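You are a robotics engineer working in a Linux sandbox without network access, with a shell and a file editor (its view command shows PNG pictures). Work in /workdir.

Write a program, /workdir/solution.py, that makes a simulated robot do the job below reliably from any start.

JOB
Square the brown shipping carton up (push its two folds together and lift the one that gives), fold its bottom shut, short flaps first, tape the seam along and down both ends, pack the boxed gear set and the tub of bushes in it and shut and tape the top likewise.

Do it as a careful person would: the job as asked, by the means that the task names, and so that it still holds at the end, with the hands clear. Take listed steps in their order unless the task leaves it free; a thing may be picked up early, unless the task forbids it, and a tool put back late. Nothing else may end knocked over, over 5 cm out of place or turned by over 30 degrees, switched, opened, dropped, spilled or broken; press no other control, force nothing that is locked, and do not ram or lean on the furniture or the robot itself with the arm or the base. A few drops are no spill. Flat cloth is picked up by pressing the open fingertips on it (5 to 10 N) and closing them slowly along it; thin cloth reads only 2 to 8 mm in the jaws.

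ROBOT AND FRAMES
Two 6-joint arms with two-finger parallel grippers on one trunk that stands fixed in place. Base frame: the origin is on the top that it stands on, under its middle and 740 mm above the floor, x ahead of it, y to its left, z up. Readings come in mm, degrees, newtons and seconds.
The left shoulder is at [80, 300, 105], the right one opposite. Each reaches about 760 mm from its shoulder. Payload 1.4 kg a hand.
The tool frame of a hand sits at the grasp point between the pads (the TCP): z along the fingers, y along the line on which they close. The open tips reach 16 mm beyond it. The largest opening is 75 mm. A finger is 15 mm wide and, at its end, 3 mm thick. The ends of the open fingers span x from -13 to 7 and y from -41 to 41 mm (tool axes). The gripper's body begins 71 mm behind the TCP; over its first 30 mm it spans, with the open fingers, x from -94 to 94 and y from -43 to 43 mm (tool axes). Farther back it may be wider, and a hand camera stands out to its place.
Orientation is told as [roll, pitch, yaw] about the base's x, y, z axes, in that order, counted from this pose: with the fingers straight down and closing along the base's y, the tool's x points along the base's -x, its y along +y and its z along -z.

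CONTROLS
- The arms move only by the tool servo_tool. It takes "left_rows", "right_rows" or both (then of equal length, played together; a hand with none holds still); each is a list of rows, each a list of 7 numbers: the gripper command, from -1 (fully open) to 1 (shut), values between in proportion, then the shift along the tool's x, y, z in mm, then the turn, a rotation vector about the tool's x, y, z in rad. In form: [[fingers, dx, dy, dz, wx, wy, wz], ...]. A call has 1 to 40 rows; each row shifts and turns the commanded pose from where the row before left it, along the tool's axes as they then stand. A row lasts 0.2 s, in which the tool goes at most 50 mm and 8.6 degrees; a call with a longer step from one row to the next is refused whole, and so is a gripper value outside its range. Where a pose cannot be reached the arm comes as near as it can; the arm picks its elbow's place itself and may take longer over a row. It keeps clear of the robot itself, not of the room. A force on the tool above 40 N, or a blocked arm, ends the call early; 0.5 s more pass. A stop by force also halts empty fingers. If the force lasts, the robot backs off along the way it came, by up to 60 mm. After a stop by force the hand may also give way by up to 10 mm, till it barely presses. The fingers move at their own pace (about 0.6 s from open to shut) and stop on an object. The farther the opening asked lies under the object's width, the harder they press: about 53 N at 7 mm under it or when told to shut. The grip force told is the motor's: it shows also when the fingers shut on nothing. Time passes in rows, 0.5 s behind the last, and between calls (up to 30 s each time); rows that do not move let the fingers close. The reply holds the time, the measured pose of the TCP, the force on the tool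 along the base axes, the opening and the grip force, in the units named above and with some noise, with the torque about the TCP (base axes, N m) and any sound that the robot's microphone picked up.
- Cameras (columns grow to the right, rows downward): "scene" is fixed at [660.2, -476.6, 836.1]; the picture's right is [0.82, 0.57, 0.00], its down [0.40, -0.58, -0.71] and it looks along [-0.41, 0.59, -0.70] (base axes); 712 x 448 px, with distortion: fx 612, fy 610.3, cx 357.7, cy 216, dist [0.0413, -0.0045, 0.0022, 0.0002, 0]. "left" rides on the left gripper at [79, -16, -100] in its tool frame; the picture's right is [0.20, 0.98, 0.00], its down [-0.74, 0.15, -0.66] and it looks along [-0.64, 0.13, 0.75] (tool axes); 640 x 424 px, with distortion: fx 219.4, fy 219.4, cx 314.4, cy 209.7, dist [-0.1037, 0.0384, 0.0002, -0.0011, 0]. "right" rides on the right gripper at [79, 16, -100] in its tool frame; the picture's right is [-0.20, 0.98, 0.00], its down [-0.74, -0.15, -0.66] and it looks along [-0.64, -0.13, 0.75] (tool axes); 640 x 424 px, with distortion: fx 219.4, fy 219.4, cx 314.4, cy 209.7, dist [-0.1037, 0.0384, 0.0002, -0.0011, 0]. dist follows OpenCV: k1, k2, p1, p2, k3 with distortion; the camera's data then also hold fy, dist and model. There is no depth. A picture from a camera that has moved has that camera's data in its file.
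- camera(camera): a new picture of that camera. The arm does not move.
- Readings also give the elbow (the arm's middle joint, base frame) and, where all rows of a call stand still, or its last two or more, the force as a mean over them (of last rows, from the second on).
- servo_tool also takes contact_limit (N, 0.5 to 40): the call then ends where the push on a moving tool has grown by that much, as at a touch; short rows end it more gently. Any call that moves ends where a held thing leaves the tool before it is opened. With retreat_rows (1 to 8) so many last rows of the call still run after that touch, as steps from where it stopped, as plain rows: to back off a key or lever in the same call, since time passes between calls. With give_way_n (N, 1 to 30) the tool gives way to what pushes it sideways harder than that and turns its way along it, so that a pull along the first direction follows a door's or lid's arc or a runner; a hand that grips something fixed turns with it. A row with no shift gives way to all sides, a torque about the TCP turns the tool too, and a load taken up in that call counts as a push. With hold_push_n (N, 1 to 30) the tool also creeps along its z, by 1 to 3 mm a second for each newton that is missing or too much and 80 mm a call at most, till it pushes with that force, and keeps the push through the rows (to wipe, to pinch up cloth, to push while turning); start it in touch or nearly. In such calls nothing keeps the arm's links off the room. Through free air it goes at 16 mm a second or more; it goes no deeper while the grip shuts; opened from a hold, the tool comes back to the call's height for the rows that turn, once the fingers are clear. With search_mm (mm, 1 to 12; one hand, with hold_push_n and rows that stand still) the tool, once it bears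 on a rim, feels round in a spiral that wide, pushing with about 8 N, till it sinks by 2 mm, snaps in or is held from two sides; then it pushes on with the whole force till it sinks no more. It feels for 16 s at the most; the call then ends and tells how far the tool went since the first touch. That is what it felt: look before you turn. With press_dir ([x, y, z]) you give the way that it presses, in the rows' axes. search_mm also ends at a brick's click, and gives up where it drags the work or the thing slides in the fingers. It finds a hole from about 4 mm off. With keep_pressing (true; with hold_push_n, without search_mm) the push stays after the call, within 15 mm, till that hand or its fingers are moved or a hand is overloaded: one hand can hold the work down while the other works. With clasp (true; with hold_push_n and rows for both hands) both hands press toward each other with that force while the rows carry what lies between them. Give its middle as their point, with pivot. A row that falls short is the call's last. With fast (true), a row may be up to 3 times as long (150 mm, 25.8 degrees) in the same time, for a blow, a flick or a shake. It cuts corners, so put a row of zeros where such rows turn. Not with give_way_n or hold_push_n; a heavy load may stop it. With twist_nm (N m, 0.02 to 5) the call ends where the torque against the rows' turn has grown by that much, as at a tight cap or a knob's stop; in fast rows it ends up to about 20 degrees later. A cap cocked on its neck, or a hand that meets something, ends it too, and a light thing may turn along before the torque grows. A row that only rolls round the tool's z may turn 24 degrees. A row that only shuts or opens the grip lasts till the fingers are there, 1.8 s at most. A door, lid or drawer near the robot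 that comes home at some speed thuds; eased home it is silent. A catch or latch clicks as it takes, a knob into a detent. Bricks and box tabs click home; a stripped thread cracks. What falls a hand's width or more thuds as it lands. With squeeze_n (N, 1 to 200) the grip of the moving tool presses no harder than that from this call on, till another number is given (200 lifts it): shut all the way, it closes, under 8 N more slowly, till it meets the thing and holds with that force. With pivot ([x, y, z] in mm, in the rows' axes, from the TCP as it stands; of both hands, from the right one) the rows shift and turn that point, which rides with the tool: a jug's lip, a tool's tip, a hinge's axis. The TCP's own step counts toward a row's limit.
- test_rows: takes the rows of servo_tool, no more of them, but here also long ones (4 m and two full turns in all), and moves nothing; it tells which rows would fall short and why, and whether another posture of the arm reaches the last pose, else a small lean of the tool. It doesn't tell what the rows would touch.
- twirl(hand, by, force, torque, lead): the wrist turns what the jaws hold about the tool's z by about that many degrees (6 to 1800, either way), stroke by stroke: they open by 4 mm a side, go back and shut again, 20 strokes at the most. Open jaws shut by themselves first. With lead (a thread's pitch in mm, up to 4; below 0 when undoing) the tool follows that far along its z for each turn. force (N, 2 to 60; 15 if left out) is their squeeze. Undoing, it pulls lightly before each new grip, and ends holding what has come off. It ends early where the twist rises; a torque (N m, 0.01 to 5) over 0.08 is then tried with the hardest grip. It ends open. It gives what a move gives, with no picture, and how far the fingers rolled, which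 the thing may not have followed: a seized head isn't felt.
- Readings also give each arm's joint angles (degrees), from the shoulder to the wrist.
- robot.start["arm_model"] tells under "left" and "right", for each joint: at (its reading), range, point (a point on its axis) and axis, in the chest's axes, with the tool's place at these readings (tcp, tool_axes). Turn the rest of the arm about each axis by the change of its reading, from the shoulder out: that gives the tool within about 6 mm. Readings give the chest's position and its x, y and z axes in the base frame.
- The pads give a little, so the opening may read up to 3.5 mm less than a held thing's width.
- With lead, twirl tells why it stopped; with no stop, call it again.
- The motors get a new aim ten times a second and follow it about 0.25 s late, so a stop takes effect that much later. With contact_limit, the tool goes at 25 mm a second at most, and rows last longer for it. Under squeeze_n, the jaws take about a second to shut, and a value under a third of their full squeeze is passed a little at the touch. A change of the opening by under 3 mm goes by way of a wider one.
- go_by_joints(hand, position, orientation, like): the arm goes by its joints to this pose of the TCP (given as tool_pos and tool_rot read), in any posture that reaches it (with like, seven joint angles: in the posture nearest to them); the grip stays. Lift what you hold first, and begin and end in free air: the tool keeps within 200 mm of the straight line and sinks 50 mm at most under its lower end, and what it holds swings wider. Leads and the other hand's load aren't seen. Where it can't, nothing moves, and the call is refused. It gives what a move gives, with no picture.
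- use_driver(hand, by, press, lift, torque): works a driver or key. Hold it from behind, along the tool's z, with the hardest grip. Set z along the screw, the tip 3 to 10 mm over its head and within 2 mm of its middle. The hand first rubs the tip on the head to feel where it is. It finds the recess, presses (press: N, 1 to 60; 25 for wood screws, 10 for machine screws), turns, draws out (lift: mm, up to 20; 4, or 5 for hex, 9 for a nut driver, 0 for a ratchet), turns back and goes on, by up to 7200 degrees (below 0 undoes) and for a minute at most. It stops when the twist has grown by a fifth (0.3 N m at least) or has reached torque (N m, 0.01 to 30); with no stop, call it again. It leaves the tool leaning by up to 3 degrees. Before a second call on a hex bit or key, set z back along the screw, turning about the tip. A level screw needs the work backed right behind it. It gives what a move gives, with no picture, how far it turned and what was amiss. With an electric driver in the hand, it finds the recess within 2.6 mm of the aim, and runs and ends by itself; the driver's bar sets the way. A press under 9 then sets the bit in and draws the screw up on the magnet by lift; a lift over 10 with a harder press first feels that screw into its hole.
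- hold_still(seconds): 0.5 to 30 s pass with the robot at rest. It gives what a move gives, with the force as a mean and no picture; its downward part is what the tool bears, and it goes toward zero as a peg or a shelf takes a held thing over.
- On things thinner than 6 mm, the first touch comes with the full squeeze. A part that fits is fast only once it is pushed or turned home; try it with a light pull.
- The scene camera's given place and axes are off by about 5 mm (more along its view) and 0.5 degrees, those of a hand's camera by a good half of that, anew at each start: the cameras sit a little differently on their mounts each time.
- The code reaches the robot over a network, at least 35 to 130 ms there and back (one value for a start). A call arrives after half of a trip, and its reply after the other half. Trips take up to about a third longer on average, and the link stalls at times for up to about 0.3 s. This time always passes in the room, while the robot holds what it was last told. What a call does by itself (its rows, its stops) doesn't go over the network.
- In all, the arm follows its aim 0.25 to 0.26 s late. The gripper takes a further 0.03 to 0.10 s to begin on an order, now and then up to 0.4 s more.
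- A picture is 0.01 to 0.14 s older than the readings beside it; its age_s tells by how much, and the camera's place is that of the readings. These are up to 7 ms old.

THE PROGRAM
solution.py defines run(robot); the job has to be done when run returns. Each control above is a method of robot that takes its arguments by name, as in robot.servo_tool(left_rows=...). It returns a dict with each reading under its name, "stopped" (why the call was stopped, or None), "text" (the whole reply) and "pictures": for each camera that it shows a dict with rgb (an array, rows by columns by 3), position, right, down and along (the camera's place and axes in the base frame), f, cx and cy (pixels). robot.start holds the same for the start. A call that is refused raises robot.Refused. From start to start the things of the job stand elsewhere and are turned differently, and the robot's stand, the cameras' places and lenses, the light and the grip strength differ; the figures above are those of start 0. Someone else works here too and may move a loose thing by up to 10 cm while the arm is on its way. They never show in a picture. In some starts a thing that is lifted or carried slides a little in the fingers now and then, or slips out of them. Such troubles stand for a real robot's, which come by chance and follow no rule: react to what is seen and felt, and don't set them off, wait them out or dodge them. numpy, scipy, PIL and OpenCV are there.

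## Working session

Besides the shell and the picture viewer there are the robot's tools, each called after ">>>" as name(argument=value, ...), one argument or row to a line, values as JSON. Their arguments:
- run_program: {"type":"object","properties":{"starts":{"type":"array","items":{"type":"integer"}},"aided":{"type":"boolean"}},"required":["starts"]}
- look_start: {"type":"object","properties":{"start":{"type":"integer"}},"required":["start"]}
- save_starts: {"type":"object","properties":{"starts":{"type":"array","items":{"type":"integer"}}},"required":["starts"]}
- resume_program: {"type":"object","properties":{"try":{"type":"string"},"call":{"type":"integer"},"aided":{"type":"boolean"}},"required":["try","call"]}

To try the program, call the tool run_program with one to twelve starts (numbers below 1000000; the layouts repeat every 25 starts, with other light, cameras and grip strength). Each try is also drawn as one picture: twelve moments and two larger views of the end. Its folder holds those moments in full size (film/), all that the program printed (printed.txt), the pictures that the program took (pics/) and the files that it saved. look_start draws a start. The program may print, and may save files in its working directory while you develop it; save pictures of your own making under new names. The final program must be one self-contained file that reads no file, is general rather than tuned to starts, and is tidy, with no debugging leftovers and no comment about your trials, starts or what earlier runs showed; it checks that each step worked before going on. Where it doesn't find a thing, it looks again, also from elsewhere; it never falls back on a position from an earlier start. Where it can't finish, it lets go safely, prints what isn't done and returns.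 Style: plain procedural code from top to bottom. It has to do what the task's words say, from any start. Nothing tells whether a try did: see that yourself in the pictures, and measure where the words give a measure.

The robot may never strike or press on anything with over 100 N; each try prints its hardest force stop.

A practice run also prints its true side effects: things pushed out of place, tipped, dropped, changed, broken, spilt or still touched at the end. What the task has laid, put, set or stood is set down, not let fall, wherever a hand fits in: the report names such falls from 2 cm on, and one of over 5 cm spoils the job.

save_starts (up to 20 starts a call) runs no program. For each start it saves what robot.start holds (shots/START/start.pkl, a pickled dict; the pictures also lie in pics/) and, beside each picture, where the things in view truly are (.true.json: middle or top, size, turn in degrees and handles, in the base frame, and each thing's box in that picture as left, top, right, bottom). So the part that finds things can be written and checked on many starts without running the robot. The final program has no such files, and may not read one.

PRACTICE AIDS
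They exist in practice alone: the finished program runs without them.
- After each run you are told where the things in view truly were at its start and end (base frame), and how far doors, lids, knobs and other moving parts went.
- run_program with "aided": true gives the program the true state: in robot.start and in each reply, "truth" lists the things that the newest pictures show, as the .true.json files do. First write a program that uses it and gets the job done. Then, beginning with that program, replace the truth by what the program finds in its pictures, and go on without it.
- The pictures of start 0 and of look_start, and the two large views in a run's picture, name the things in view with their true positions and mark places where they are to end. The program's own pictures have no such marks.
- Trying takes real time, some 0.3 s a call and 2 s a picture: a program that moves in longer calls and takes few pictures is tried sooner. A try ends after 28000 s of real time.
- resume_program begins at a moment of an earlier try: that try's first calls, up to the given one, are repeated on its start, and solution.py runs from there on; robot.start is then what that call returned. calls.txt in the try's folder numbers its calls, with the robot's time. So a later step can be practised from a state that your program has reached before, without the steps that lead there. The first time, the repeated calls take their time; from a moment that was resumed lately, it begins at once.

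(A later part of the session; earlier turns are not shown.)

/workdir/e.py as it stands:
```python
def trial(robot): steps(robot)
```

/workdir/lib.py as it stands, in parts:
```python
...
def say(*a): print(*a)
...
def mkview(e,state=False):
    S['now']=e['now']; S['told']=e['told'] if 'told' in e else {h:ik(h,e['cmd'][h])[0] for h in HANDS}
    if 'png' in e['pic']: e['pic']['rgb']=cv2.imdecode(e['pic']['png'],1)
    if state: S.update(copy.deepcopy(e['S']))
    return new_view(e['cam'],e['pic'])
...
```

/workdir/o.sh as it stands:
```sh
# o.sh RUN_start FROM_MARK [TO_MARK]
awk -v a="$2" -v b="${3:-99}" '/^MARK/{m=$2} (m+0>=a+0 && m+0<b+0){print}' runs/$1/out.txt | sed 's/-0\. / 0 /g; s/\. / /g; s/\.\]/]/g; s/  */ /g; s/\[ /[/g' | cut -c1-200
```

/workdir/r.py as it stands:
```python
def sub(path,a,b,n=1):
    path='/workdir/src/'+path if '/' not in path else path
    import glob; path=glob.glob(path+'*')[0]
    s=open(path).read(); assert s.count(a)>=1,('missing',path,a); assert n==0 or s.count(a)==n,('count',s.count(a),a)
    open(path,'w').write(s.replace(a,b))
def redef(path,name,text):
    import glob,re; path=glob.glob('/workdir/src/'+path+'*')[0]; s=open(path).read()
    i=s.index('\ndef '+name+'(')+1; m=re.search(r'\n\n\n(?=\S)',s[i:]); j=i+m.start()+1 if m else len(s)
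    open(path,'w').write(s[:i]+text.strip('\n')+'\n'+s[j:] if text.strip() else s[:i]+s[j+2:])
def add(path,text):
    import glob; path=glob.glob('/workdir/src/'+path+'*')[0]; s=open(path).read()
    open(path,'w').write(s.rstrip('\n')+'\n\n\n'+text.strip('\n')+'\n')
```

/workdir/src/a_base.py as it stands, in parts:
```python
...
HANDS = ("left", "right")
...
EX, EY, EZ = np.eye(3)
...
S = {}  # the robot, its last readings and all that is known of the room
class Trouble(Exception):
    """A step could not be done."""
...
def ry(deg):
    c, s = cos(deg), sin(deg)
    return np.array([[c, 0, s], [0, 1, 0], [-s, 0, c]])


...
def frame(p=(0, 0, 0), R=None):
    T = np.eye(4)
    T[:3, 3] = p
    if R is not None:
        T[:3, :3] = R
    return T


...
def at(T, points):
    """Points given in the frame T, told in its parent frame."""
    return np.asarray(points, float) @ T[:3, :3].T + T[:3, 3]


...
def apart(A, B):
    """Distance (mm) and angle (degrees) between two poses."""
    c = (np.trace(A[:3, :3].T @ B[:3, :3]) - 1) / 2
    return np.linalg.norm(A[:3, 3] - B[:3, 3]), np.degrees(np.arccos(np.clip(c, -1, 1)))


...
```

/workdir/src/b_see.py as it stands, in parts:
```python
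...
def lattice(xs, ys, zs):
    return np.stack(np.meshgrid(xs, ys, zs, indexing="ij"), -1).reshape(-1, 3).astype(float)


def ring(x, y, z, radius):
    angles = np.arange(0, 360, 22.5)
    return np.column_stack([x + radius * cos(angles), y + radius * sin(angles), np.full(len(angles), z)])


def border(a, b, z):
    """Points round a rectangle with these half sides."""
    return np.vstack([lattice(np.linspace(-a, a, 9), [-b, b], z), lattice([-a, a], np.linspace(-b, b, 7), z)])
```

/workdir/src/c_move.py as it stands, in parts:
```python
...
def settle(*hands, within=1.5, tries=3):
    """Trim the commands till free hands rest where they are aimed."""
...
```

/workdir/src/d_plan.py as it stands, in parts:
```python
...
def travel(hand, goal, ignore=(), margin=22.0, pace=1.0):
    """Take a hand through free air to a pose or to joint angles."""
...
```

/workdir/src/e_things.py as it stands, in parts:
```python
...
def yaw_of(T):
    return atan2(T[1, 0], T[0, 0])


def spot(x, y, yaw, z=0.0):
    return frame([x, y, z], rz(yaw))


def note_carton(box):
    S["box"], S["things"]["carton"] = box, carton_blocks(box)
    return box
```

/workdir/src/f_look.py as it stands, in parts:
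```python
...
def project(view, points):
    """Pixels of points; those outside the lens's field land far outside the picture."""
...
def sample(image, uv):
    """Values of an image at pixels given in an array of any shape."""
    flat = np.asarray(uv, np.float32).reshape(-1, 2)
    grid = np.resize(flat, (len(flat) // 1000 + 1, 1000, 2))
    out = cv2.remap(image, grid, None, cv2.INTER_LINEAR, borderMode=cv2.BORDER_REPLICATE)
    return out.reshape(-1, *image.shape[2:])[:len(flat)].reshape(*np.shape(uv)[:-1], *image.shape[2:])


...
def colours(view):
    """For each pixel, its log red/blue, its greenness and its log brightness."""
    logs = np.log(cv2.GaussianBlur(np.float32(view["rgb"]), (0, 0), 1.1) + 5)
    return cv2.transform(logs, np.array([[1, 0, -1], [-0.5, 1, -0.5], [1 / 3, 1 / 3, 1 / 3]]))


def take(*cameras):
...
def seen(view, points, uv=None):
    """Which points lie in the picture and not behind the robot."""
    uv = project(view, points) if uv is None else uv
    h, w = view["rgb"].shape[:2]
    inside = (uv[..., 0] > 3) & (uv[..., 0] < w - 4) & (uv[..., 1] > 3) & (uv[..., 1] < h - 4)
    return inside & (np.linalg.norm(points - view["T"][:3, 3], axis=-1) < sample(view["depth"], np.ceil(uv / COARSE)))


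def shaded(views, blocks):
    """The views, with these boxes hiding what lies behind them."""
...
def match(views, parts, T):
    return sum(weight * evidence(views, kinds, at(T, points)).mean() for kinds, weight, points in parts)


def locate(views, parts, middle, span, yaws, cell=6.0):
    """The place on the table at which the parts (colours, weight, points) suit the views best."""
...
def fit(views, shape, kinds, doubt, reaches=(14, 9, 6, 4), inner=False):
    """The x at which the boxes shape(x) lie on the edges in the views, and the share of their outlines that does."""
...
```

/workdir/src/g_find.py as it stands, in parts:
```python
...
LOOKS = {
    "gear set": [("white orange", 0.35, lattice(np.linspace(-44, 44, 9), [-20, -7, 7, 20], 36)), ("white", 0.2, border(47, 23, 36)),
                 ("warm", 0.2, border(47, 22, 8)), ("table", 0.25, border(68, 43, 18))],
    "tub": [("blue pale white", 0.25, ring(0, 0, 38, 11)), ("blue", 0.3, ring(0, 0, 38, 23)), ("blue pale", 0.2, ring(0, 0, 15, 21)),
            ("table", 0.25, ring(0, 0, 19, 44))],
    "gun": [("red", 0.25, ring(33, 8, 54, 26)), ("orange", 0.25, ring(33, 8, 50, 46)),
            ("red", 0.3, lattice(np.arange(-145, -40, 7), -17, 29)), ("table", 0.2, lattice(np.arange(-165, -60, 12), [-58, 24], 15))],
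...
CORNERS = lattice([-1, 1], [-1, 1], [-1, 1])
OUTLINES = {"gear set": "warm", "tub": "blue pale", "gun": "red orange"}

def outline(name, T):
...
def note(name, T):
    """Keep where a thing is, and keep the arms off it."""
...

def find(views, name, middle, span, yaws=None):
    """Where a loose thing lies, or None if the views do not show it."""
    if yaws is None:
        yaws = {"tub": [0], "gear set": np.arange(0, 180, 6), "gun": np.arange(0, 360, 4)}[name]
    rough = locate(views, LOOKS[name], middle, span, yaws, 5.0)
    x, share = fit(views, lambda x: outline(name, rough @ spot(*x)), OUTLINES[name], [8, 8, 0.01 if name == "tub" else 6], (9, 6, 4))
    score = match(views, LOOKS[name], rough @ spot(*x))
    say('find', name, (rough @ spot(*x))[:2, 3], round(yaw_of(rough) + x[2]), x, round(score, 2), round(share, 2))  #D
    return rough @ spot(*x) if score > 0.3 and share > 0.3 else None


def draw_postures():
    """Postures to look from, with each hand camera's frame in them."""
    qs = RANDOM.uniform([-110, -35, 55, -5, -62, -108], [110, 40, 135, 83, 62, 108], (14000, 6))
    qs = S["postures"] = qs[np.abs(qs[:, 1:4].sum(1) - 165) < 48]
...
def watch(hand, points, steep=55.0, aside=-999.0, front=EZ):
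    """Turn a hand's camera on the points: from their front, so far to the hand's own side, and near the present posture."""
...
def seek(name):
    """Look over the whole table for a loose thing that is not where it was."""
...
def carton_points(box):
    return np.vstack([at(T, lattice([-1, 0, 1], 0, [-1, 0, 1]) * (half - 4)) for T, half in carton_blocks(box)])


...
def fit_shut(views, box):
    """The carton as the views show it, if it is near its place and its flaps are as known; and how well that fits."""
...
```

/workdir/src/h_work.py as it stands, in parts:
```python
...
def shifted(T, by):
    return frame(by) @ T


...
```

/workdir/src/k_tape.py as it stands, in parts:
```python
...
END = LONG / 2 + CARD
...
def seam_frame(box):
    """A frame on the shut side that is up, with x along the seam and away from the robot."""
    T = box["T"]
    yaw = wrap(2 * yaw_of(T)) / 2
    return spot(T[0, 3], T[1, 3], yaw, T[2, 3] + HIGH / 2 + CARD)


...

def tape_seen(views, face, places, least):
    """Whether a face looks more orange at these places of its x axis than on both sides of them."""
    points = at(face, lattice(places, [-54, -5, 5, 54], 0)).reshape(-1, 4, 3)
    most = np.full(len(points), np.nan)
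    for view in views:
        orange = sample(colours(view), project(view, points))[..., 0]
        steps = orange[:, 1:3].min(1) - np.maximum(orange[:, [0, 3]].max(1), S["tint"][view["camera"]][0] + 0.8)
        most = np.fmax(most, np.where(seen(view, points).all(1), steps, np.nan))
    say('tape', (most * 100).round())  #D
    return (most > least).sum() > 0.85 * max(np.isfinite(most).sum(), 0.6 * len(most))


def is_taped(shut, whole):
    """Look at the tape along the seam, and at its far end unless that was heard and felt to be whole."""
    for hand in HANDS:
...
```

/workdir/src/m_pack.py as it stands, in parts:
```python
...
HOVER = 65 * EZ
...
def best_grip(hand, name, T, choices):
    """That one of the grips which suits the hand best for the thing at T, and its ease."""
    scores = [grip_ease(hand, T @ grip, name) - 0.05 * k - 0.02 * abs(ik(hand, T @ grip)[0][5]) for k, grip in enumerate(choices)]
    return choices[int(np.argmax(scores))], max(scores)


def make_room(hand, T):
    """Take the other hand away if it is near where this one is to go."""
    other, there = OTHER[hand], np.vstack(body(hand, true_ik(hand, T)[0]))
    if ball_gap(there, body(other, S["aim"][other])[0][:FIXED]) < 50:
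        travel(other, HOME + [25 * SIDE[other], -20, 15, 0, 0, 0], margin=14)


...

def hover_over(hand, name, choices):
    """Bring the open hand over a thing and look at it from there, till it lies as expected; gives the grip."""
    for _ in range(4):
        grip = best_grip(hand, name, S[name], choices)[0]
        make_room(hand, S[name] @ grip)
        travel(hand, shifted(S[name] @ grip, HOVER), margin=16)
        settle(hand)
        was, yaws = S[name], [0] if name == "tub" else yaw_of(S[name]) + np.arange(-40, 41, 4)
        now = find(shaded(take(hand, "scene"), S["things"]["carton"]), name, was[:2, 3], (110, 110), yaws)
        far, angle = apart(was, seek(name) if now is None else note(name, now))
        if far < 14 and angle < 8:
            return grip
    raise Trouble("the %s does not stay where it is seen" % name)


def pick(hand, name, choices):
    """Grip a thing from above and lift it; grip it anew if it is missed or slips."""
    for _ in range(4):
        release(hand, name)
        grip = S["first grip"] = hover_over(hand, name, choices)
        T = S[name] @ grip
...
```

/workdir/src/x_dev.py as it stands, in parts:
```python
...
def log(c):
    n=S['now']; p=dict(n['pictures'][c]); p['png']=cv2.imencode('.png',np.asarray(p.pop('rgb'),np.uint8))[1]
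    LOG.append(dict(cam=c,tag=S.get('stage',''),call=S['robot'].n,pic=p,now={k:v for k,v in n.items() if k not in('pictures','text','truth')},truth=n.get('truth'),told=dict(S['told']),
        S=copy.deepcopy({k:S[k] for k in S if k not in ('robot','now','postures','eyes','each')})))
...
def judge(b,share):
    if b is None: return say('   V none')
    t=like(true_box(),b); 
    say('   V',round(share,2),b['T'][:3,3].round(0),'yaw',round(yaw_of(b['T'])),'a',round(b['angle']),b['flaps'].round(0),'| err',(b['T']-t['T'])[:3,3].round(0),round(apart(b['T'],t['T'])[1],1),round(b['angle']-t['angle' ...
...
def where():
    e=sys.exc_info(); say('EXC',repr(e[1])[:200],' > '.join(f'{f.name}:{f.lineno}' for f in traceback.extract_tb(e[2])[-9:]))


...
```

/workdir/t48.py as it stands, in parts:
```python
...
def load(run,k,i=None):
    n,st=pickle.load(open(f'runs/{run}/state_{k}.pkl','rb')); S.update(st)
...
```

View /workdir/v/a.png

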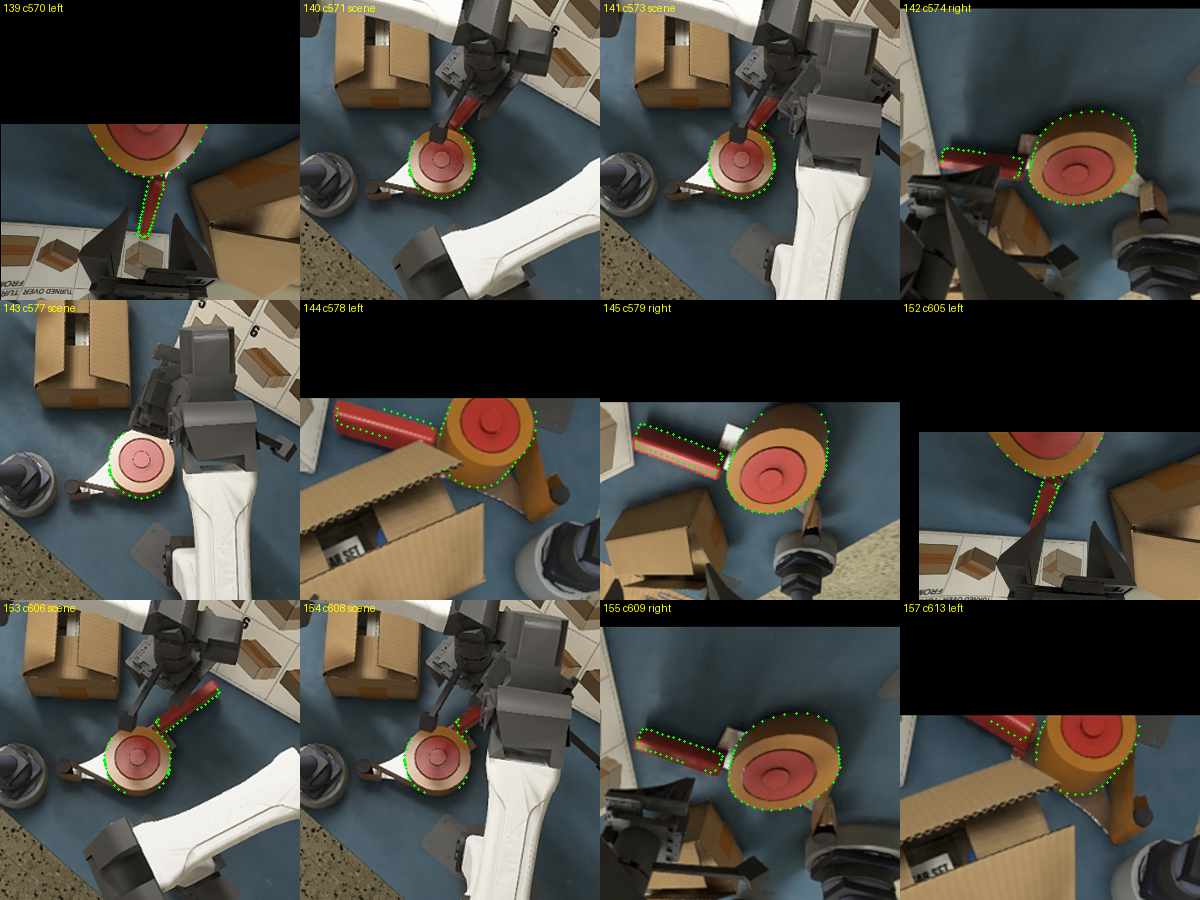

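```bash
cd /workdir && cat > ed.py <<'E'
from r import *
redef('g_','find','''
def find(views, name, middle, span, yaws=None):
    """Where a loose thing lies, or None if the views do not show it; the scene camera is left out if glare blinds it."""
    if yaws is None:
        yaws = {"tub": [0], "gear set": np.arange(0, 180, 6), "gun": np.arange(0, 360, 4)}[name]
    for some in filter(None, (views, [view for view in views if view["camera"] in HANDS])):
        rough = locate(some, LOOKS[name], middle, span, yaws, 5.0)
        x, share = fit(some, lambda x: outline(name, rough @ spot(*x)), OUTLINES[name], [8, 8, 0.01 if name == "tub" else 6], (9, 6, 4))
        score = match(some, LOOKS[name], rough @ spot(*x))
        say('find', name, (rough @ spot(*x))[:2, 3], round(yaw_of(rough) + x[2]), x, round(score, 2), round(share, 2))  #D
        if score > 0.3 and share > 0.3:
            return rough @ spot(*x)
    return None
''')
sub('g_','("orange", 0.25, ring(33, 8, 50, 46))','("orange card", 0.25, ring(33, 8, 50, 46))')
sub('g_','"gun": "red orange"}','"gun": "red orange card"}')
redef('m_','hover_over','''
def hover_over(hand, name, choices):
    """Bring the open hand over a thing and look at it, from there or else from afar, till it lies as expected; gives the grip."""
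    sought = False
    for _ in range(5):
        grip = best_grip(hand, name, S[name], choices)[0]
        make_room(hand, S[name] @ grip)
        travel(hand, shifted(S[name] @ grip, HOVER), margin=16)
        settle(hand)
        was, yaws = S[name], [0] if name == "tub" else yaw_of(S[name]) + np.arange(-40, 41, 4)
        now = find(shaded(take(hand, "scene"), S["things"]["carton"]), name, was[:2, 3], (110, 110), yaws)
        if now is None and not sought:
            seek(name)
            sought = True
            continue
        far, angle = apart(was, was if now is None else note(name, now))
        if far < 14 and angle < 8:
            return grip
    raise Trouble("the %s does not stay where it is seen" % name)
''')
redef('k_','tape_seen','''
def tape_seen(views, face, places, least):
    """Whether a face looks more orange at these places of its x axis than beside them, or glares there as tape does."""
    points = at(face, lattice(places, [-54, -5, 5, 54], 0)).reshape(-1, 4, 3)
    looked, taped = np.zeros((2, len(points)), bool)
    for view in views:
        orange, _, light = np.where(seen(view, points), np.moveaxis(sample(colours(view), project(view, points)), 2, 0), np.nan)
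        redder = orange[:, 1:3].min(1) - np.maximum(np.fmax(orange[:, 0], orange[:, 3]), S["tint"][view["camera"]][0] + 0.8)
        glare = (light[:, 1:3].min(1) - np.fmax(light[:, 0], light[:, 3]) > 0.1) & (redder < least)
        looked |= np.isfinite(redder)
        taped |= (redder > least) | (np.convolve(glare, np.ones(5), "same") > 0) & np.isfinite(redder) & (redder > least).any()
        say('tape', view["camera"][0], (redder * 100).round(), glare.sum())  #D
    return taped.sum() > 0.85 * max(looked.sum(), 0.6 * len(points))
''')
E
python3 ed.py; cat > t62.py <<'E'
from lib import *
L=pickle.load(open('runs/096_start73/log.pkl','rb'))
for I in ((139,140),(141,142),(143,144,145),(152,153),(154,155),(156,157,158)):
    vs=shaded([mkview(L[i],True) for i in I],S['things']['carton']); was=S['gun']
    print(I); find(vs,'gun',was[:2,3],(110,110),yaw_of(was)+np.arange(-40,41,4))
L=pickle.load(open('runs/096_start72/log.pkl','rb'))
for I in ([85,86,87],[65,66,67],[81,82]):
    views=[mkview(L[i],True) for i in I]
    box=L[87]['S']['box']
    print(tape_seen(views,seam_frame(box),np.arange(-96,97,12),0.2))
E
python3 t62.py; grep -h "^find" runs/09[3-6]_*/out.txt | awk '{print $2, $(NF-1), $NF}' | sort -k1,1 -k2,2n | awk '$2<0.42 || $3<0.42' | head -40;  grep "^tape" runs/09[3-6]_*/out.txt | sed 's/\. */ /g; s/runs.//; s/.out txt//' | awk '/nan.*nan.*nan/ || /[ \[]-[0-9]/' | cut -c1-120
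```

```text
(139, 140)
find gun [ 179.8 -117.3] -178 [ 0.2 -1.7 -3.7] 0.35 0.65
(141, 142)
find gun [ 181.4 -118.1] -180 [-1.3 -0.9 -1.2] 0.51 0.7
(143, 144, 145)
find gun [ 181.1 -116.9] -179 [-1.  -2.1 -0.8] 0.67 0.55
(152, 153)
find gun [ 178.1 -139.5] 167 [-2.   3.1  2.5] 0.19 0.53
find gun [ 178.2 -139.6] 167 [-0.9 -1.5 -1.5] 0.45 0.79
(154, 155)
find gun [ 179.1 -139.9] 166 [1.7 4.5 1.2] 0.67 0.57
(156, 157, 158)
find gun [ 179.1 -142.1] 161 [ 2.4  1.8 -3.7] 0.34 0.5
tape s [nan nan nan nan nan nan nan nan nan nan nan nan nan nan nan nan nan] 0
tape l [nan nan nan nan nan nan nan nan nan 65. nan nan nan nan 68. 68. 69.] 0
tape r [-46. -46. -36. -20.  -7.   3.  15.  24.  36.  49.  56.  64.  69.  66.  64.  59.  65.] 5
True
tape s [-35. -40.  -4.  -0.   2. -10.   2.   1.   1.   0.   2.   2.   2.  -1.  -1.  -2.  -5.] 1
tape l [ -0.  -1. -21. -47. -44. -43. -44. -41. -14. -12.  -9. -11. -32. -40. -40. -22. -29.] 1
tape r [-20.   1.  -0.   1.  -0.  -0.  -1.  -1.  -0.  -1.   0.  -1.  -1.  -0.  -1.  -1.  -0.] 0
False
tape s [-112.  -79.  -27.   nan   nan   nan   nan   nan   nan   nan   nan   nan   nan   nan   nan   nan   nan] 3
tape r [ nan  nan  nan  nan  nan   3.   8.  -1.  -3.  -6.  -5.  -7. -14. -23. -11.  -3. -14.] 0
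False
gear 0.35 0.46
gear 0.38 0.49
gear 0.41 0.37
gear 0.57 0.41
gun 0.05 0.21
gun 0.05 0.22
gun 0.11 0.0
gun 0.11 0.48
gun 0.12 0.0
gun 0.13 0.0
gun 0.13 0.46
gun 0.14 0.0
gun 0.15 0.0
gun 0.15 0.0
gun 0.16 0.0
gun 0.18 0.0
gun 0.2 0.24
gun 0.24 0.38
gun 0.27 0.43
gun 0.34 0.49
gun 0.35 0.22
gun 0.35 0.53
gun 0.36 0.22
gun 0.41 0.34
gun 0.42 0.39
gun 0.43 0.39
gun 0.67 0.41
tub 0.24 0.41
tub 0.33 0.2
tub 0.34 0.32
tub 0.36 0.64
tub 0.39 0.42
tub 0.41 0.47
tub 0.57 0.41
096_start72:tape [-46 -46 -36 -21 -7 2 15 23 35 48 55 62 67 65 63 59 nan]
096_start72:tape [-45 -45 -37 -22 -10 -1 11 23 34 45 56 65 68 66 65 61 nan]
096_start72:tape [-40 -37 -30 -19 -9 0 12 23 35 47 54 64 69 67 63 nan  nan]
```

```bash
cd /workdir && cat > ed.py <<'E'
from r import *
redef('k_','tape_seen','''
def tape_seen(views, face, places, least):
    """Whether a face looks more orange at these places of its x axis than beside them, or in part glares as tape does."""
    points = at(face, lattice(places, [-54, -5, 5, 54], 0)).reshape(-1, 4, 3)
    looked, taped = np.zeros((2, len(points)), bool)
    for view in views:
        warm, _, light = np.where(seen(view, points), np.moveaxis(sample(colours(view), project(view, points)), 2, 0), np.nan)
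        warmer = warm[:, 1:3].min(1) - np.maximum(np.fmax(warm[:, 0], warm[:, 3]), S["tint"][view["camera"]][0] + 0.8)
        brighter = light[:, 1:3].min(1) - np.fmax(light[:, 0], light[:, 3])
        shown, orange = np.isfinite(warmer), warmer > least
        glare = shown & (np.convolve(~orange & (brighter > 0.1), np.ones(5), "same") > 0)
        looked, taped = looked | shown, taped | orange | (glare & orange.any())
        say('tape', view["camera"][0], (warmer * 100).round(), glare.sum())  #D
    return taped.sum() > 0.85 * max(looked.sum(), 0.6 * len(points))
''')
redef('k_','is_taped','''
def is_taped(shut, whole):
    """Look at the tape along the seam, and at its far end unless that was heard and felt to be whole."""
    views = []
    for steep, aside in ((45, 130), (30, 280)):
        for hand in HANDS:
            watch(hand, carton_points(shut)[::3], steep, aside)
        views += take("scene", *HANDS)
        shut = fit_shut(views, shut)[0]
        judge(shut, 0)  #D
        if tape_seen(views, seam_frame(shut), np.arange(-96, 97, 12), 0.2):
            break
    else:
        return False
    end = seam_frame(note_carton(shut)) @ frame(END * EX, ry(90))
    if whole:
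        return True
    watch("left", at(end, border(25, 54, 0) + 25 * EX), 20, front=end[:3, 2])
    return tape_seen(take("left"), end, np.arange(18, 39, 4), 0.11)
''')
E
python3 ed.py; sh o.sh 096_start49 1 2 | cut -c1-230; sh o.sh 096_start72 1 2 | cut -c1-230; ls runs/096_start49 runs/096_start49/film; cat b.sh
```

```text
MARK 1 call 53 t 92.4
places [250 92] 220
move gear set left [380 340] 120 27
find gear set [115.4 141.3] 148 [2.2 1.5 0.3] 0.64 0.83
 ! 62 ['stopped in row 7 (left hand): the held thing left the tool; the commanded pose is now the measured one']
EXC Trouble('the robot stopped short (stopped in row 7 (left hand): the held thing left the tool; the commanded pose is now the measured one)') attempt:2602 > clear_table:2454 > hand_to:2337 > pick:22
hold gear set 0.1
ANCHOR left [0.3 0 -0.1 0.5 -0.1 0.2]
find gear set [122.2 140.1] 148 [-2.2 -0.6 -1.8] 0.73 0.81
 V 0.94 [128 -199 7] yaw -103 a 2 [0 0 0 0 0 0 0 -0] | err [6 -1 0] 1.5 0.0 [0 0 0 0 0 0 0 0]
places [250 92] 220
move gear set left [380 340] 120 27
find gear set [122.5 138 ] 149 [-1.4 1.7 0.4] 0.63 0.86
hold gear set 53.8
hold gear set 53.8
hold gear set 53.8
move tub left [480 240] 45 24
find tub [224.3 136.1] 0 [1.5 0.9 0 ] 0.8 0.79
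hold tub 53.2
 ! 104 ['stopped in row 1 (left hand): the held thing left the tool; the commanded pose is now the measured one']
EXC Trouble('the robot stopped short (stopped in row 1 (left hand): the held thing left the tool; the commanded pose is now the measured one)') attempt:2602 > clear_table:2454 > hand_to:2338 > put:226
hold tub 0.2
ANCHOR left [-0.1 -0.1 0 0 0 0 ]
find tub [484.7 237.9] 0 [-0.3 -0.2 0 ] 0.8 0.84
 V 0.88 [128 -199 7] yaw -103 a 2 [0 0 0 0 0 0 0 0] | err [6 -1 0] 1.4 -0.0 [0 0 0 0 0 0 0 0]
places [250 92] 220
MARK 1 call 52 t 99.4
places [202 146] 205
move tub left [340 460] 135 20
find tub [3.7 122.9] 0 [-0.1 -1.5 0 ] 0.78 0.69
hold tub 53.3
 ! 65 ["left hand out of reach, approached as far as the arm can: row 13 (row 13: the arm would meet the robot's body; short by 9.0 mm and 3.0 degrees)"]
EXC Trouble('the robot stopped short (out of reach)') attempt:2602 > clear_table:2454 > hand_to:2338 > put:2261 > travel:598 > follow:389 > send:368
hold tub 53.3
ANCHOR left [0.4 0 0.1 1.2 -0.3 2.5]
hold tub 53.3
hold tub 53.3
 V 0.97 [119 -100 7] yaw -112 a 2 [0 0 0 0 0 0 0 -0] | err [-1 3 0] 1.0 0.0 [0 0 0 0 0 0 0 0]
places [202 146] 205
move tub left [340 460] 45 18
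find tub [6 121] 0 [2.3 3.1 0 ] 0.72 0.84
hold tub 52.7
hold tub 52.7
hold tub 52.7
move gear set left [420 380] -150 4
find gear set [216.6 216.5] 154 [-1.2 0 -0.1] 0.76 0.94
hold gear set 53.8
hold gear set 53.8
hold gear set 53.8
runs/096_start49:
calls.txt
film
film.png
log.pkl
out.txt
pics
printed.txt
solution.py
state_1.pkl
state_10.pkl
state_2.pkl
state_3.pkl
state_4.pkl
state_5.pkl
state_6.pkl
state_7.pkl
state_8.pkl
state_9.pkl

runs/096_start49/film:
00_0s.png
01_134s.png
02_347s.png
03_563s.png
04_690s.png
05_823s.png
06_1016s.png
07_1157s.png
08_1252s.png
09_1308s.png
10_1430s.png
11_1465s.png
cat src/[a-w]_*.py src/x_dev.py e.py > solution.py
```

```bash
cd /workdir && cat src/a_base.py src/c_move.py src/d_plan.py
```

```text
import itertools
import re
from contextlib import suppress
from functools import partial

import cv2
import numpy as np
from scipy.ndimage import gaussian_filter
from scipy.spatial.transform import Rotation

HANDS = ("left", "right")
SIDE = {"left": 1.0, "right": -1.0}
OTHER = {"left": "right", "right": "left"}
EX, EY, EZ = np.eye(3)
DOWN = np.diag([-1.0, 1.0, -1.0])

S = {}  # the robot, its last readings and all that is known of the room


class Trouble(Exception):
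    """A step could not be done."""


class NoWay(Trouble):
    """A pose cannot be reached; nothing has moved."""


# ---------------------------------------------------------------- frames

def unit(v):
    v = np.asarray(v, float)
    return v / np.linalg.norm(v, axis=-1, keepdims=True)


def wrap(deg):
    return (deg + 180.0) % 360.0 - 180.0


def sin(deg):
    return np.sin(np.radians(deg))


def cos(deg):
    return np.cos(np.radians(deg))


def atan2(y, x):
    return np.degrees(np.arctan2(y, x))


def rx(deg):
    c, s = cos(deg), sin(deg)
    return np.array([[1, 0, 0], [0, c, -s], [0, s, c]])


def ry(deg):
    c, s = cos(deg), sin(deg)
    return np.array([[c, 0, s], [0, 1, 0], [-s, 0, c]])


def rz(deg):
    c, s = cos(deg), sin(deg)
    return np.array([[c, -s, 0], [s, c, 0], [0, 0, 1]])


def turn(vector):
    """Rotation matrix of a rotation vector in radians."""
    return cv2.Rodrigues(np.asarray(vector, float))[0]


def turn_vector(R):
    return Rotation.from_matrix(R).as_rotvec()


def frame(p=(0, 0, 0), R=None):
    T = np.eye(4)
    T[:3, 3] = p
    if R is not None:
        T[:3, :3] = R
    return T


def inv(T):
    return frame(-T[:3, :3].T @ T[:3, 3], T[:3, :3].T)


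def at(T, points):
    """Points given in the frame T, told in its parent frame."""
    return np.asarray(points, float) @ T[:3, :3].T + T[:3, 3]


def between(A, B, t):
    R = A[:3, :3] @ turn(t * turn_vector(A[:3, :3].T @ B[:3, :3]))
    return frame(A[:3, 3] + t * (B[:3, 3] - A[:3, 3]), R)


def apart(A, B):
    """Distance (mm) and angle (degrees) between two poses."""
    c = (np.trace(A[:3, :3].T @ B[:3, :3]) - 1) / 2
    return np.linalg.norm(A[:3, 3] - B[:3, 3]), np.degrees(np.arccos(np.clip(c, -1, 1)))


def pointing(z, x):
    """Tool axes with the fingers along z and the camera's side toward x."""
    z = unit(z)
    y = unit(np.cross(z, x))
    return np.column_stack([np.cross(y, z), y, z])


# ---------------------------------------------------------------- kinematics

UPPER, FORE, FORE_BEND, WRIST = 264.0, 252.2, 13.76, 74.0
TCP, TIP = np.array([44.0, 0.0, 166.3]), np.array([0.0, 0.0, 15.0])
Q_MIN = np.array([-148.0, -88.0, 2.0, -88.0, -88.0, -118.0])
Q_MAX = np.array([148.0, 118.0, 175.0, 88.0, 88.0, 118.0])


def foot(hand):
    return np.array([60.0, 300.0 * SIDE[hand], 105.0])


def chain(hand, q):
    """Tool pose, and a point and the axis of each joint."""
    R1 = rz(q[0])
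    shoulder = foot(hand) + 20.0 * R1[:, 0]
    elbow = shoulder + UPPER * (R1 @ ry(q[1]))[:, 2]
    fore = elbow + FORE * (R1 @ ry(q[1] + q[2] - FORE_BEND))[:, 2]
    R4 = R1 @ ry(q[1] + q[2] + q[3])
    wrist = fore + WRIST * R4[:, 2]
    R = R4 @ rx(-q[4]) @ rz(q[5])
    points = np.array([foot(hand), shoulder, elbow, fore, wrist, wrist])
    axes = np.array([EZ, R1[:, 1], R1[:, 1], R1[:, 1], -R4[:, 0], R[:, 2]])
    return frame(wrist + R @ TCP, R), points, axes


def fk(hand, q):
    return chain(hand, q)[0]


def ik(hand, T):
    """Joint angles for a tool pose, and how many degrees the tightest joint has to spare."""
    R = T[:3, :3]
    w = T[:3, 3] - R @ TCP - foot(hand)
    q1 = atan2(w[1], w[0])
    L = rz(-q1) @ R
    q5 = np.degrees(np.arcsin(np.clip(L[1, 2], -1, 1)))
    pitch = (atan2(L[0, 2], L[2, 2]) + 40.0) % 360.0 - 40.0
    M = rx(q5) @ ry(-pitch) @ L
    r = np.hypot(w[0], w[1]) - 20.0 - WRIST * sin(pitch)
    z = w[2] - WRIST * cos(pitch)
    c = (r * r + z * z - UPPER ** 2 - FORE ** 2) / (2 * UPPER * FORE)
    bend = np.degrees(np.arccos(np.clip(c, -1, 1)))
    q2 = atan2(r, z) - atan2(FORE * sin(bend), UPPER + FORE * cos(bend))
    q3 = bend + FORE_BEND
    q = np.array([q1, q2, q3, pitch - q2 - q3, q5, atan2(M[1, 0], M[0, 0])])
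    spare = min((q - Q_MIN).min(), (Q_MAX - q).min(), bend - 10.0 - 100.0 * max(c - 1, 0))
    return q, spare


def joints(hand):
    a = S["now"][hand + "_joint angles"]
    s = SIDE[hand]
    return np.array([-s * a[0], a[1], a[3], a[4], s * (a[5] - 90.0), -s * a[6]])


def read_pose(hand):
    R = Rotation.from_euler("xyz", S["now"][hand + "_tool_rot"], degrees=True).as_matrix()
    return frame(S["now"][hand + "_tool_pos"], R @ DOWN)


# ---------------------------------------------------------------- where the arms truly are

STIFFNESS = np.radians([80.0, 80.0, 80.0, 10.0, 10.0, 10.0])  # N m a degree
DRAG = np.array([0.33, 0.22, 0.27, 0.85, 0.9, 0.8])  # degrees by which a moving joint without load trails
MID_POSTURE = np.array([0.0, 0.0, 100.0, 70.0, 0.0, 0.0])


def nudge(x):
    """A small change of pose from three shifts (mm) and three turns (degrees)."""
    return frame(x[:3], turn(np.radians(x[3:6])))


def joint_torques(hand, q, force, point=(0, 0, 0), torque=(0, 0, 0)):
    """Torques in the joints from a force (base axes) at a point of the tool."""
    T, p, a = chain(hand, q)
    return ((np.cross(at(T, point) - p, force) / 1000.0 + torque) * a).sum(1)


def weight_torques(hand, q):
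    T, p, a = chain(hand, q)
    middles = np.array([p[0], (p[1] + p[2]) / 2, (p[2] + p[3]) / 2, (p[3] + p[4]) / 2 + 40 * a[4], p[4],
                        at(T, [-40, 0, -95])])
    weights = np.triu(np.tile([0.0, 11.8, 9.8, 4.4, 3.4, 6.9], (6, 1)))
    lever = weights @ middles - weights.sum(1)[:, None] * p
    return (lever[:, 0] * a[:, 1] - lever[:, 1] * a[:, 0]) / 1000.0


def error_terms(hand, q, trailing=np.zeros(6)):
    """What the joints' errors grow with: nothing, load, play, the last move's way, and the angle."""
    g = weight_torques(hand, q)
    return np.array([np.ones(6), g, np.tanh(g / 0.03), np.tanh(3 * trailing),
                     sin(q - MID_POSTURE), cos(q - MID_POSTURE) - 1])


def stand(hand, errors):
    return frame(foot(hand)) @ nudge(errors[6]) @ frame(-foot(hand))


def true_fk(hand, q, terms=None, errors=None):
    errors = S["errors"][hand] if errors is None else errors
    terms = error_terms(hand, q) if terms is None else terms
    return stand(hand, errors) @ fk(hand, q + (terms * errors[:6]).sum(0))


def true_ik(hand, T):
    errors = S["errors"][hand]
    q, spare = ik(hand, inv(stand(hand, errors)) @ T)
    q = q - (error_terms(hand, q) * errors[:6]).sum(0)
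    return q, min(spare + 6.0, (q - Q_MIN).min(), (Q_MAX - q).min())


def tool(hand):
    q = joints(hand)
    return true_fk(hand, q, error_terms(hand, q, S["told"][hand] - q))


def aim(hand):
    return true_fk(hand, S["aim"][hand])


def opening(hand):
    return S["now"][hand + "_opening"]


# ---------------------------------------------------------------- moving

def take_over(hand):
    """Go on from the pose that is read, which the robot holds after a stop."""
    S["cmd"][hand] = read_pose(hand)
    S["told"][hand] = joints(hand)
    S["aim"][hand] = joints(hand)
    S["trim"][hand] = np.zeros(6)
    S["way"][hand] = np.zeros(6)
    S["push"][hand] = np.zeros(6)
    S["adrift"].add(hand)


def drag(hand, q):
    return DRAG + 0.145 * np.abs(weight_torques(hand, q) + lead(hand, q, S["push"][hand]) * STIFFNESS)


def lead(hand, q, push):
    """Degrees by which the command must lead q to bear the load and to give the push."""
    weight, middle = S["load"][hand]
    torques = joint_torques(hand, q, weight * EZ, middle) + joint_torques(hand, q, push[:3], S["tip"][hand], push[3:])
    return torques / STIFFNESS - 0.03 * weight_torques(hand, q)


def send(told, **options):
    """Command lists of joint angles for one hand or both."""
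    count = max(len(qs) for qs in told.values())
    last = {h: S["told"][h] for h in told}
    pose = {h: S["cmd"][h] for h in told}
    steps = []
    for k in range(count):
        goal = {h: np.clip(qs[min(k, len(qs) - 1)], Q_MIN + 2.5, Q_MAX - 2.5) for h, qs in told.items()}
        for parts in range(1, 60):
            qs = [{h: last[h] + (goal[h] - last[h]) * (i + 1) / parts for h in told} for i in range(parts)]
            poses = [{h: fk(h, q[h]) for h in told} for q in qs]
            far, angle = np.max([apart(a[h], b[h]) for a, b in zip([pose] + poses, poses) for h in told], axis=0)
            if far < 48 and angle < 8.3:
                break
        steps += zip(qs, poses)
        last, pose = goal, poses[-1]
    for k in range(0, len(steps), 40):
        rows = {h + "_rows": [] for h in told}
        for q, T in steps[k:k + 40]:
            for h in told:
                D = inv(S["cmd"][h]) @ T[h]
                rows[h + "_rows"].append([1 - S["jaws"][h] / 37.5, *D[:3, 3].tolist(), *turn_vector(D[:3, :3]).tolist()])
                S["cmd"][h], S["told"][h] = T[h], q[h]
        S["now"] = S["robot"].servo_tool(**rows, **options)
        S["heard"] += "".join(line for line in S["now"]["text"].split("\n") if line.startswith("heard"))
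        short = re.search(r"out of reach.*?row (\d+)", S["now"]["text"])
        if S["now"]["stopped"] or short:
            for h in told:
                take_over(h)
                if not S["now"]["stopped"]:
                    S["told"][h], S["cmd"][h] = (part[h] for part in steps[k + int(short[1]) - 1])
            raise Trouble("the robot stopped short (%s)" % (S["now"]["stopped"] or "out of reach"))


def follow(paths, pushes=None, relax=False):
    """Take the hands through lists of joint angles, leading them for friction, load and push.

    Relax takes the lead for friction off at the end, since an arm that rests far behind its command counts as blocked.
    """
    told = {}
    for h, path in paths.items():
        wanted = np.asarray((pushes or {}).get(h, S["push"][h]), float)
        wanted = np.pad(wanted, [(0, 0)] * (wanted.ndim - 1) + [(0, 6 - wanted.shape[-1])])
        if wanted.ndim == 1:
            wanted = np.linspace(S["push"][h], wanted, len(path) + 1)[1:]
        told[h] = []
        for q, push in zip(path, wanted):
            S["way"][h] = np.clip(S["way"][h] + (q - S["aim"][h]) / 0.3, -1, 1)
            S["aim"][h], S["push"][h] = q, push
            told[h].append(q + drag(h, q) * S["way"][h] + S["trim"][h] + lead(h, q, push))
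        if relax:
            told[h].append(told[h][-1] - 1.3 * drag(h, path[-1]) * S["way"][h])
    send(told)


def through(paths, pushes=None):
    """Take the hands through lists of tool poses."""
    solved = {h: [true_ik(h, T) for T in path] for h, path in paths.items()}
    if min(spare for path in solved.values() for _, spare in path) < -4:
        raise NoWay("a pose is out of reach")
    follow({h: [q for q, _ in path] for h, path in solved.items()}, pushes)


def straight(goals, step=25.0, pushes=None, least=1):
    """Move the tools in straight lines, by so many mm a row."""
    start = {h: aim(h) for h in goals}
    far, angle = np.max([apart(start[h], T) for h, T in goals.items()], axis=0)
    n = int(max(least, np.ceil(far / step), np.ceil(angle / min(7.0, step / 2))))
    through({h: [between(start[h], T, (i + 1) / n) for i in range(n)] for h, T in goals.items()}, pushes)


def settle(*hands, within=1.5, tries=3):
    """Trim the commands till free hands rest where they are aimed."""
    for _ in range(tries):
        off = [h for h in hands if apart(fk(h, joints(h)) @ frame(S["tip"][h]), fk(h, S["aim"][h]) @ frame(S["tip"][h]))[0] > within]
        if not off:
            return
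        for h in off:
            miss = S["aim"][h] - joints(h)
            way = np.where(np.abs(miss) > 0.12, np.sign(miss), S["way"][h])
            S["trim"][h] += np.clip(miss, -3, 3) * np.where(way * S["way"][h] > 0.9, 0.9, 0.3)
            S["way"][h] = way
        follow({h: [S["aim"][h]] for h in off})


def jaws(widths, **options):
    """Open or shut the fingers to these widths."""
    S["jaws"].update(widths)
    send({h: [S["told"][h]] * 2 for h in widths}, **options)


def wait(seconds):
    S["now"] = S["robot"].hold_still(seconds=seconds)


def felt_torques(hand):
    """Torques in the joints from what the hand pushes on, beyond its load and the friction."""
    q = joints(hand)
    return (S["told"][hand] - q - lead(hand, q, np.zeros(6)) - drag(hand, q) * S["way"][hand]) * STIFFNESS


def felt_push(hand):
    """The force with which the hand's working point pushes."""
    q = joints(hand)
    J = np.column_stack([joint_torques(hand, q, e, S["tip"][hand]) for e in np.eye(3)])
    doubt = drag(hand, q) * STIFFNESS
    A = J / doubt[:, None]
    return np.linalg.solve(A.T @ A + 0.01 * np.eye(3), A.T @ (felt_torques(hand) / doubt))


def begin(robot):
    S.update(robot=robot, now=robot.start, taped=[], fetched=[], heard="", adrift=set(), failures=0)
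    for name in ("cmd", "told", "aim", "trim", "way", "push", "jaws", "load", "tip", "errors", "held", "things", "tint", "eyes", "holds"):
        S[name] = {}
    for h in HANDS:
        take_over(h)
        S["jaws"][h], S["load"][h], S["tip"][h] = 75.0, (0.0, np.zeros(3)), np.zeros(3)
        S["errors"][h], S["held"][h], S["holds"][h] = np.zeros((8, 6)), np.zeros((0, 4)), None
    S["errors"]["scene"] = np.zeros(6)


def anchor(hand):
    """Make the robot's commanded pose a known one; close to the other arm that has to wait."""
    T = S["cmd"][hand]
    angles = Rotation.from_matrix(T[:3, :3] @ DOWN).as_euler("xyz", degrees=True)
    try:
        S["now"] = S["robot"].go_by_joints(hand=hand, position=T[:3, 3].tolist(), orientation=angles.tolist())
        S["adrift"].discard(hand)
    except S["robot"].Refused:
        S["adrift"].add(hand)

# ---------------------------------------------------------------- keeping clear

POLE = drum(np.eye(4), 26, 0, 900, 4) + drum(np.eye(4), 45, 0, 90, 4) + [block(np.eye(4), [-70, -70, 600], [70, 70, 1200])]
HAND_BALLS = 2 * len(FINGER_BALLS) + len(PALM_BALLS)
FOREARM, UPPER_ARM, FIXED = -13, -9, -5  # where these parts begin among an arm's balls
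RANDOM = np.random.default_rng(0)


def ball_gap(a, b):
    return (np.linalg.norm(a[:, None, :3] - b[None, :, :3], axis=2) - a[:, None, 3] - b[None, :, 3]).min()


def block_gaps(balls, blocks):
    """For each ball, its distance from the nearest of the boxes."""
    T, half = np.array([b[0] for b in blocks]), np.array([b[1] for b in blocks])
    d = np.abs((balls[None, :, :3] - T[:, None, :3, 3]) @ T[:, :3, :3]) - half[:, None]
    return (np.linalg.norm(np.maximum(d, 0), axis=2) + np.minimum(d.max(2), 0)).min(0) - balls[:, 3]


def body(hand, q, width=None):
    """Balls where an arm truly is, and those of what it holds."""
    errors = S["errors"][hand]
    q, base = q + errors[0], stand(hand, errors)
    balls = arm_balls(hand, q, max(S["jaws"][hand], opening(hand)) if width is None else width)
    balls[:, :3] = at(base, balls[:, :3])
    held = S["held"][hand].copy()
    if len(held):
        held[:, :3] = at(base @ fk(hand, q), held[:, :3])
    return balls, held


def own_gap(balls):
    """How far a hand keeps from its own arm."""
    return min(ball_gap(balls[:HAND_BALLS + 2], balls[UPPER_ARM:]), ball_gap(balls[HAND_BALLS - 2:HAND_BALLS], balls[FOREARM:UPPER_ARM]))


def room(hand, ignore=(), other=None, width=None):
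    """A function that tells how many mm an arm at given joint angles keeps from everything."""
    blocks = POLE + [b for name, thing in S["things"].items() if name not in ignore for b in thing]
    mate = np.vstack(body(OTHER[hand], S["aim"][OTHER[hand]] if other is None else other))
    skip = 8 if "table" in ignore else 0

    def gap(q):
        balls, held = body(hand, q, width)
        moving = np.vstack([balls[:FIXED], held])
        low = balls[skip:FIXED] if skip else moving
        return min(block_gaps(moving, blocks).min(), (low[:, 2] - low[:, 3]).min(), own_gap(balls),
                   ball_gap(held, balls[FOREARM:]) if len(held) else 1e3,
                   1e3 if "arm" in ignore else ball_gap(moving, mate))

    return gap


def route(hand, start, goal, gap, margin):
    """Joint angles to pass on a free way from start to goal."""
    ends = [(q, gap(q)) for q in (start, goal)]

    def free(a, b):
        t, span = 0.0, np.abs(b - a) @ [8.0, 8.0, 8.0, 5.0, 4.0, 3.0] + 1e-6
        while t < 1:
            q = a + t * (b - a)
            need = min([margin] + [g - 3 + 0.5 * np.abs(q - end).max() for end, g in ends])
            spare = gap(q) - need
            if spare < 0 or np.abs(ik(hand, fk(hand, q))[0] - q).max() > 1:
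                return False
            t += max(spare, 15.0) / span
        return True

    if free(start, goal):
        return [start, goal]
    low = np.array([min(start[0], goal[0]) - 35, -55, 50, -60, -65, -112])
    high = np.array([max(start[0], goal[0]) + 35, 45, 155, 84, 65, 112])
    trees = [[(start, -1)], [(goal, -1)]]
    for k in range(1500):
        tree, facing = trees[k % 2], trees[1 - k % 2]
        target = np.clip(RANDOM.uniform(low, high), Q_MIN + 4, Q_MAX - 4)
        i = int(np.argmin([np.linalg.norm(q - target) for q, _ in tree]))
        new = tree[i][0] + (target - tree[i][0]) * min(1.0, RANDOM.uniform(10, 50) / np.linalg.norm(target - tree[i][0]))
        if not free(new, tree[i][0]):
            continue
        tree.append((new, i))
        j = int(np.argmin([np.linalg.norm(q - new) for q, _ in facing]))
        if free(new, facing[j][0]):
            halves = []
            for nodes, n in ((tree, len(tree) - 1), (facing, j)):
                halves.append([])
                while n >= 0:
                    halves[-1].append(nodes[n][0])
                    n = nodes[n][1]
            way = halves[k % 2][::-1] + halves[1 - k % 2]
            for _ in range(25):
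                a, b = np.sort(RANDOM.uniform(0, len(way) - 1, 2))
                qa, qb = (way[int(t)] + t % 1 * (way[int(t) + 1] - way[int(t)]) for t in (a, b))
                if int(a) < int(b) and free(qa, qb):
                    way = way[:int(a) + 1] + [qa, qb] + way[int(b) + 1:]
            return way
    raise NoWay("the %s arm finds no free way" % hand)


def low_route(hand, start, goal, gap, margin):
    """A route on which a load hangs under the wrist as far as there is room for that."""
    def sag(q):
        return apart(fk(hand, q), fk(hand, q + lead(hand, q, np.zeros(6))))[0]

    most = max(24, sag(start), sag(goal)) + 3
    with suppress(NoWay):
        return route(hand, start, goal, lambda q: min(gap(q), margin + 6 * (most - sag(q))), margin)
    return route(hand, start, goal, gap, margin)


def travel(hand, goal, ignore=(), margin=22.0, pace=1.0):
    """Take a hand through free air to a pose or to joint angles."""
    if np.ndim(goal) == 2:
        goal, spare = true_ik(hand, goal)
        if spare < -3:
            raise NoWay("a pose is out of the %s arm's reach" % hand)
    if hand in S["adrift"] or np.abs(joints(hand) - S["aim"][hand]).max() > 3.5:
        say('ANCHOR', hand, joints(hand) - S["aim"][hand])  #D
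        anchor(hand)
    loaded = S["load"][hand][0] > 0
    way = (low_route if loaded else route)(hand, S["aim"][hand], goal, room(hand, ignore), margin)
    fine = np.vstack([np.linspace(a, b, int(np.abs(b - a).max() / 3) + 2) for a, b in zip(way, way[1:])])
    poses = [fk(hand, q) for q in fine]
    costs = np.array([apart(a, b) for a, b in zip(poses, poses[1:])]) / [36.0, 7.0]
    rows = np.r_[0, np.cumsum(np.maximum(costs.max(1), np.abs(np.diff(fine, axis=0)).max(1) / 7.0) + 1e-9)] / pace
    steps = np.r_[0.45, np.ones(int(rows[-1])), 0.45, 0.15]
    marks = np.cumsum(steps) / steps.sum() * rows[-1]
    S["trim"][hand], S["push"][hand] = np.zeros(6), np.zeros(6)
    path = np.column_stack([np.interp(marks, rows, column) for column in fine.T])
    for part in np.array_split(path, 1 + loaded * len(path) // 32):
        follow({hand: part}, relax=loaded)


def lean(azimuth, tilt, roll):
    """Tool axes: the fingers tilt from straight down toward an azimuth; without roll the camera is on top."""
    return rz(azimuth) @ ry(-tilt) @ rz(180 + roll) @ DOWN


def tip_at(point, R):
    return frame(point, R) @ frame(-TIP)


def ease(hand, T, shapes, width=0.0, mate=None, ignore=None):
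    """How well a pose at work suits an arm: the least of its clearances, in mm."""
    q, spare = true_ik(hand, T)
    balls, _ = body(hand, q, width)
    others = POLE + [b for name, thing in S["things"].items() if name not in ("carton", ignore) for b in thing]
    gaps = [2.0 * spare - 8, block_gaps(balls[:FIXED], others).min(), (balls[8:FIXED, 2] - balls[8:FIXED, 3]).min() + 8,
            min(own_gap(balls), ball_gap(balls[:FIXED], balls[FIXED:] * [1, -1, 1, 1])) - 4]
    if shapes:
        gaps.append(block_gaps(balls[10:FIXED], shapes).min() + 8)
    if mate is not None:
        gaps.append(ball_gap(balls[:FIXED], mate) + 4)
    return np.array(gaps)


def touching(point, R, way):
    """The pose in which the fingertips, moving that way, just meet a face at the point."""
    corners = np.array([[x, y, 16.0] for x in (-12, 7) for y in (-3, 3)]) - TIP
    corners = corners @ R.T
    share = np.exp((corners @ way - (corners @ way).max()) / 1.5)
    return tip_at(point - share @ corners / share.sum(), R)


def easiest(hand, choices, path, shapes, width=0.0, mates=None, enough=20.0, least=-1e3):
    """The first choice whose path(choice) suits the arm well among the shapes at each pose, or else the best."""
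    best = (-np.inf, None)
    for choice in choices:
        poses = path(choice)
        score = min(2.0 * ik(hand, T)[1] for T in poses)
        for T, near, mate in zip(poses, shapes, mates or [None] * len(poses)):
            if score > best[0]:
                score = min(score, ease(hand, T, near, width, mate).min())
        if score > best[0]:
            best = (score, choice)
        if score > enough:
            break
    say('easiest', hand, round(best[0]), np.array(best[1]))  #D
    if best[0] < least:
        raise NoWay("the %s hand has no room" % hand)
    return best[1]


def leans(azimuths, tilts, rolls):
    """All blends of these angles, those that stand early in the lists first."""
    ranked = sorted(np.ndindex(len(azimuths), len(tilts), len(rolls)), key=sum)
    return [(azimuths[i], tilts[j], rolls[k]) for i, j, k in ranked]
```

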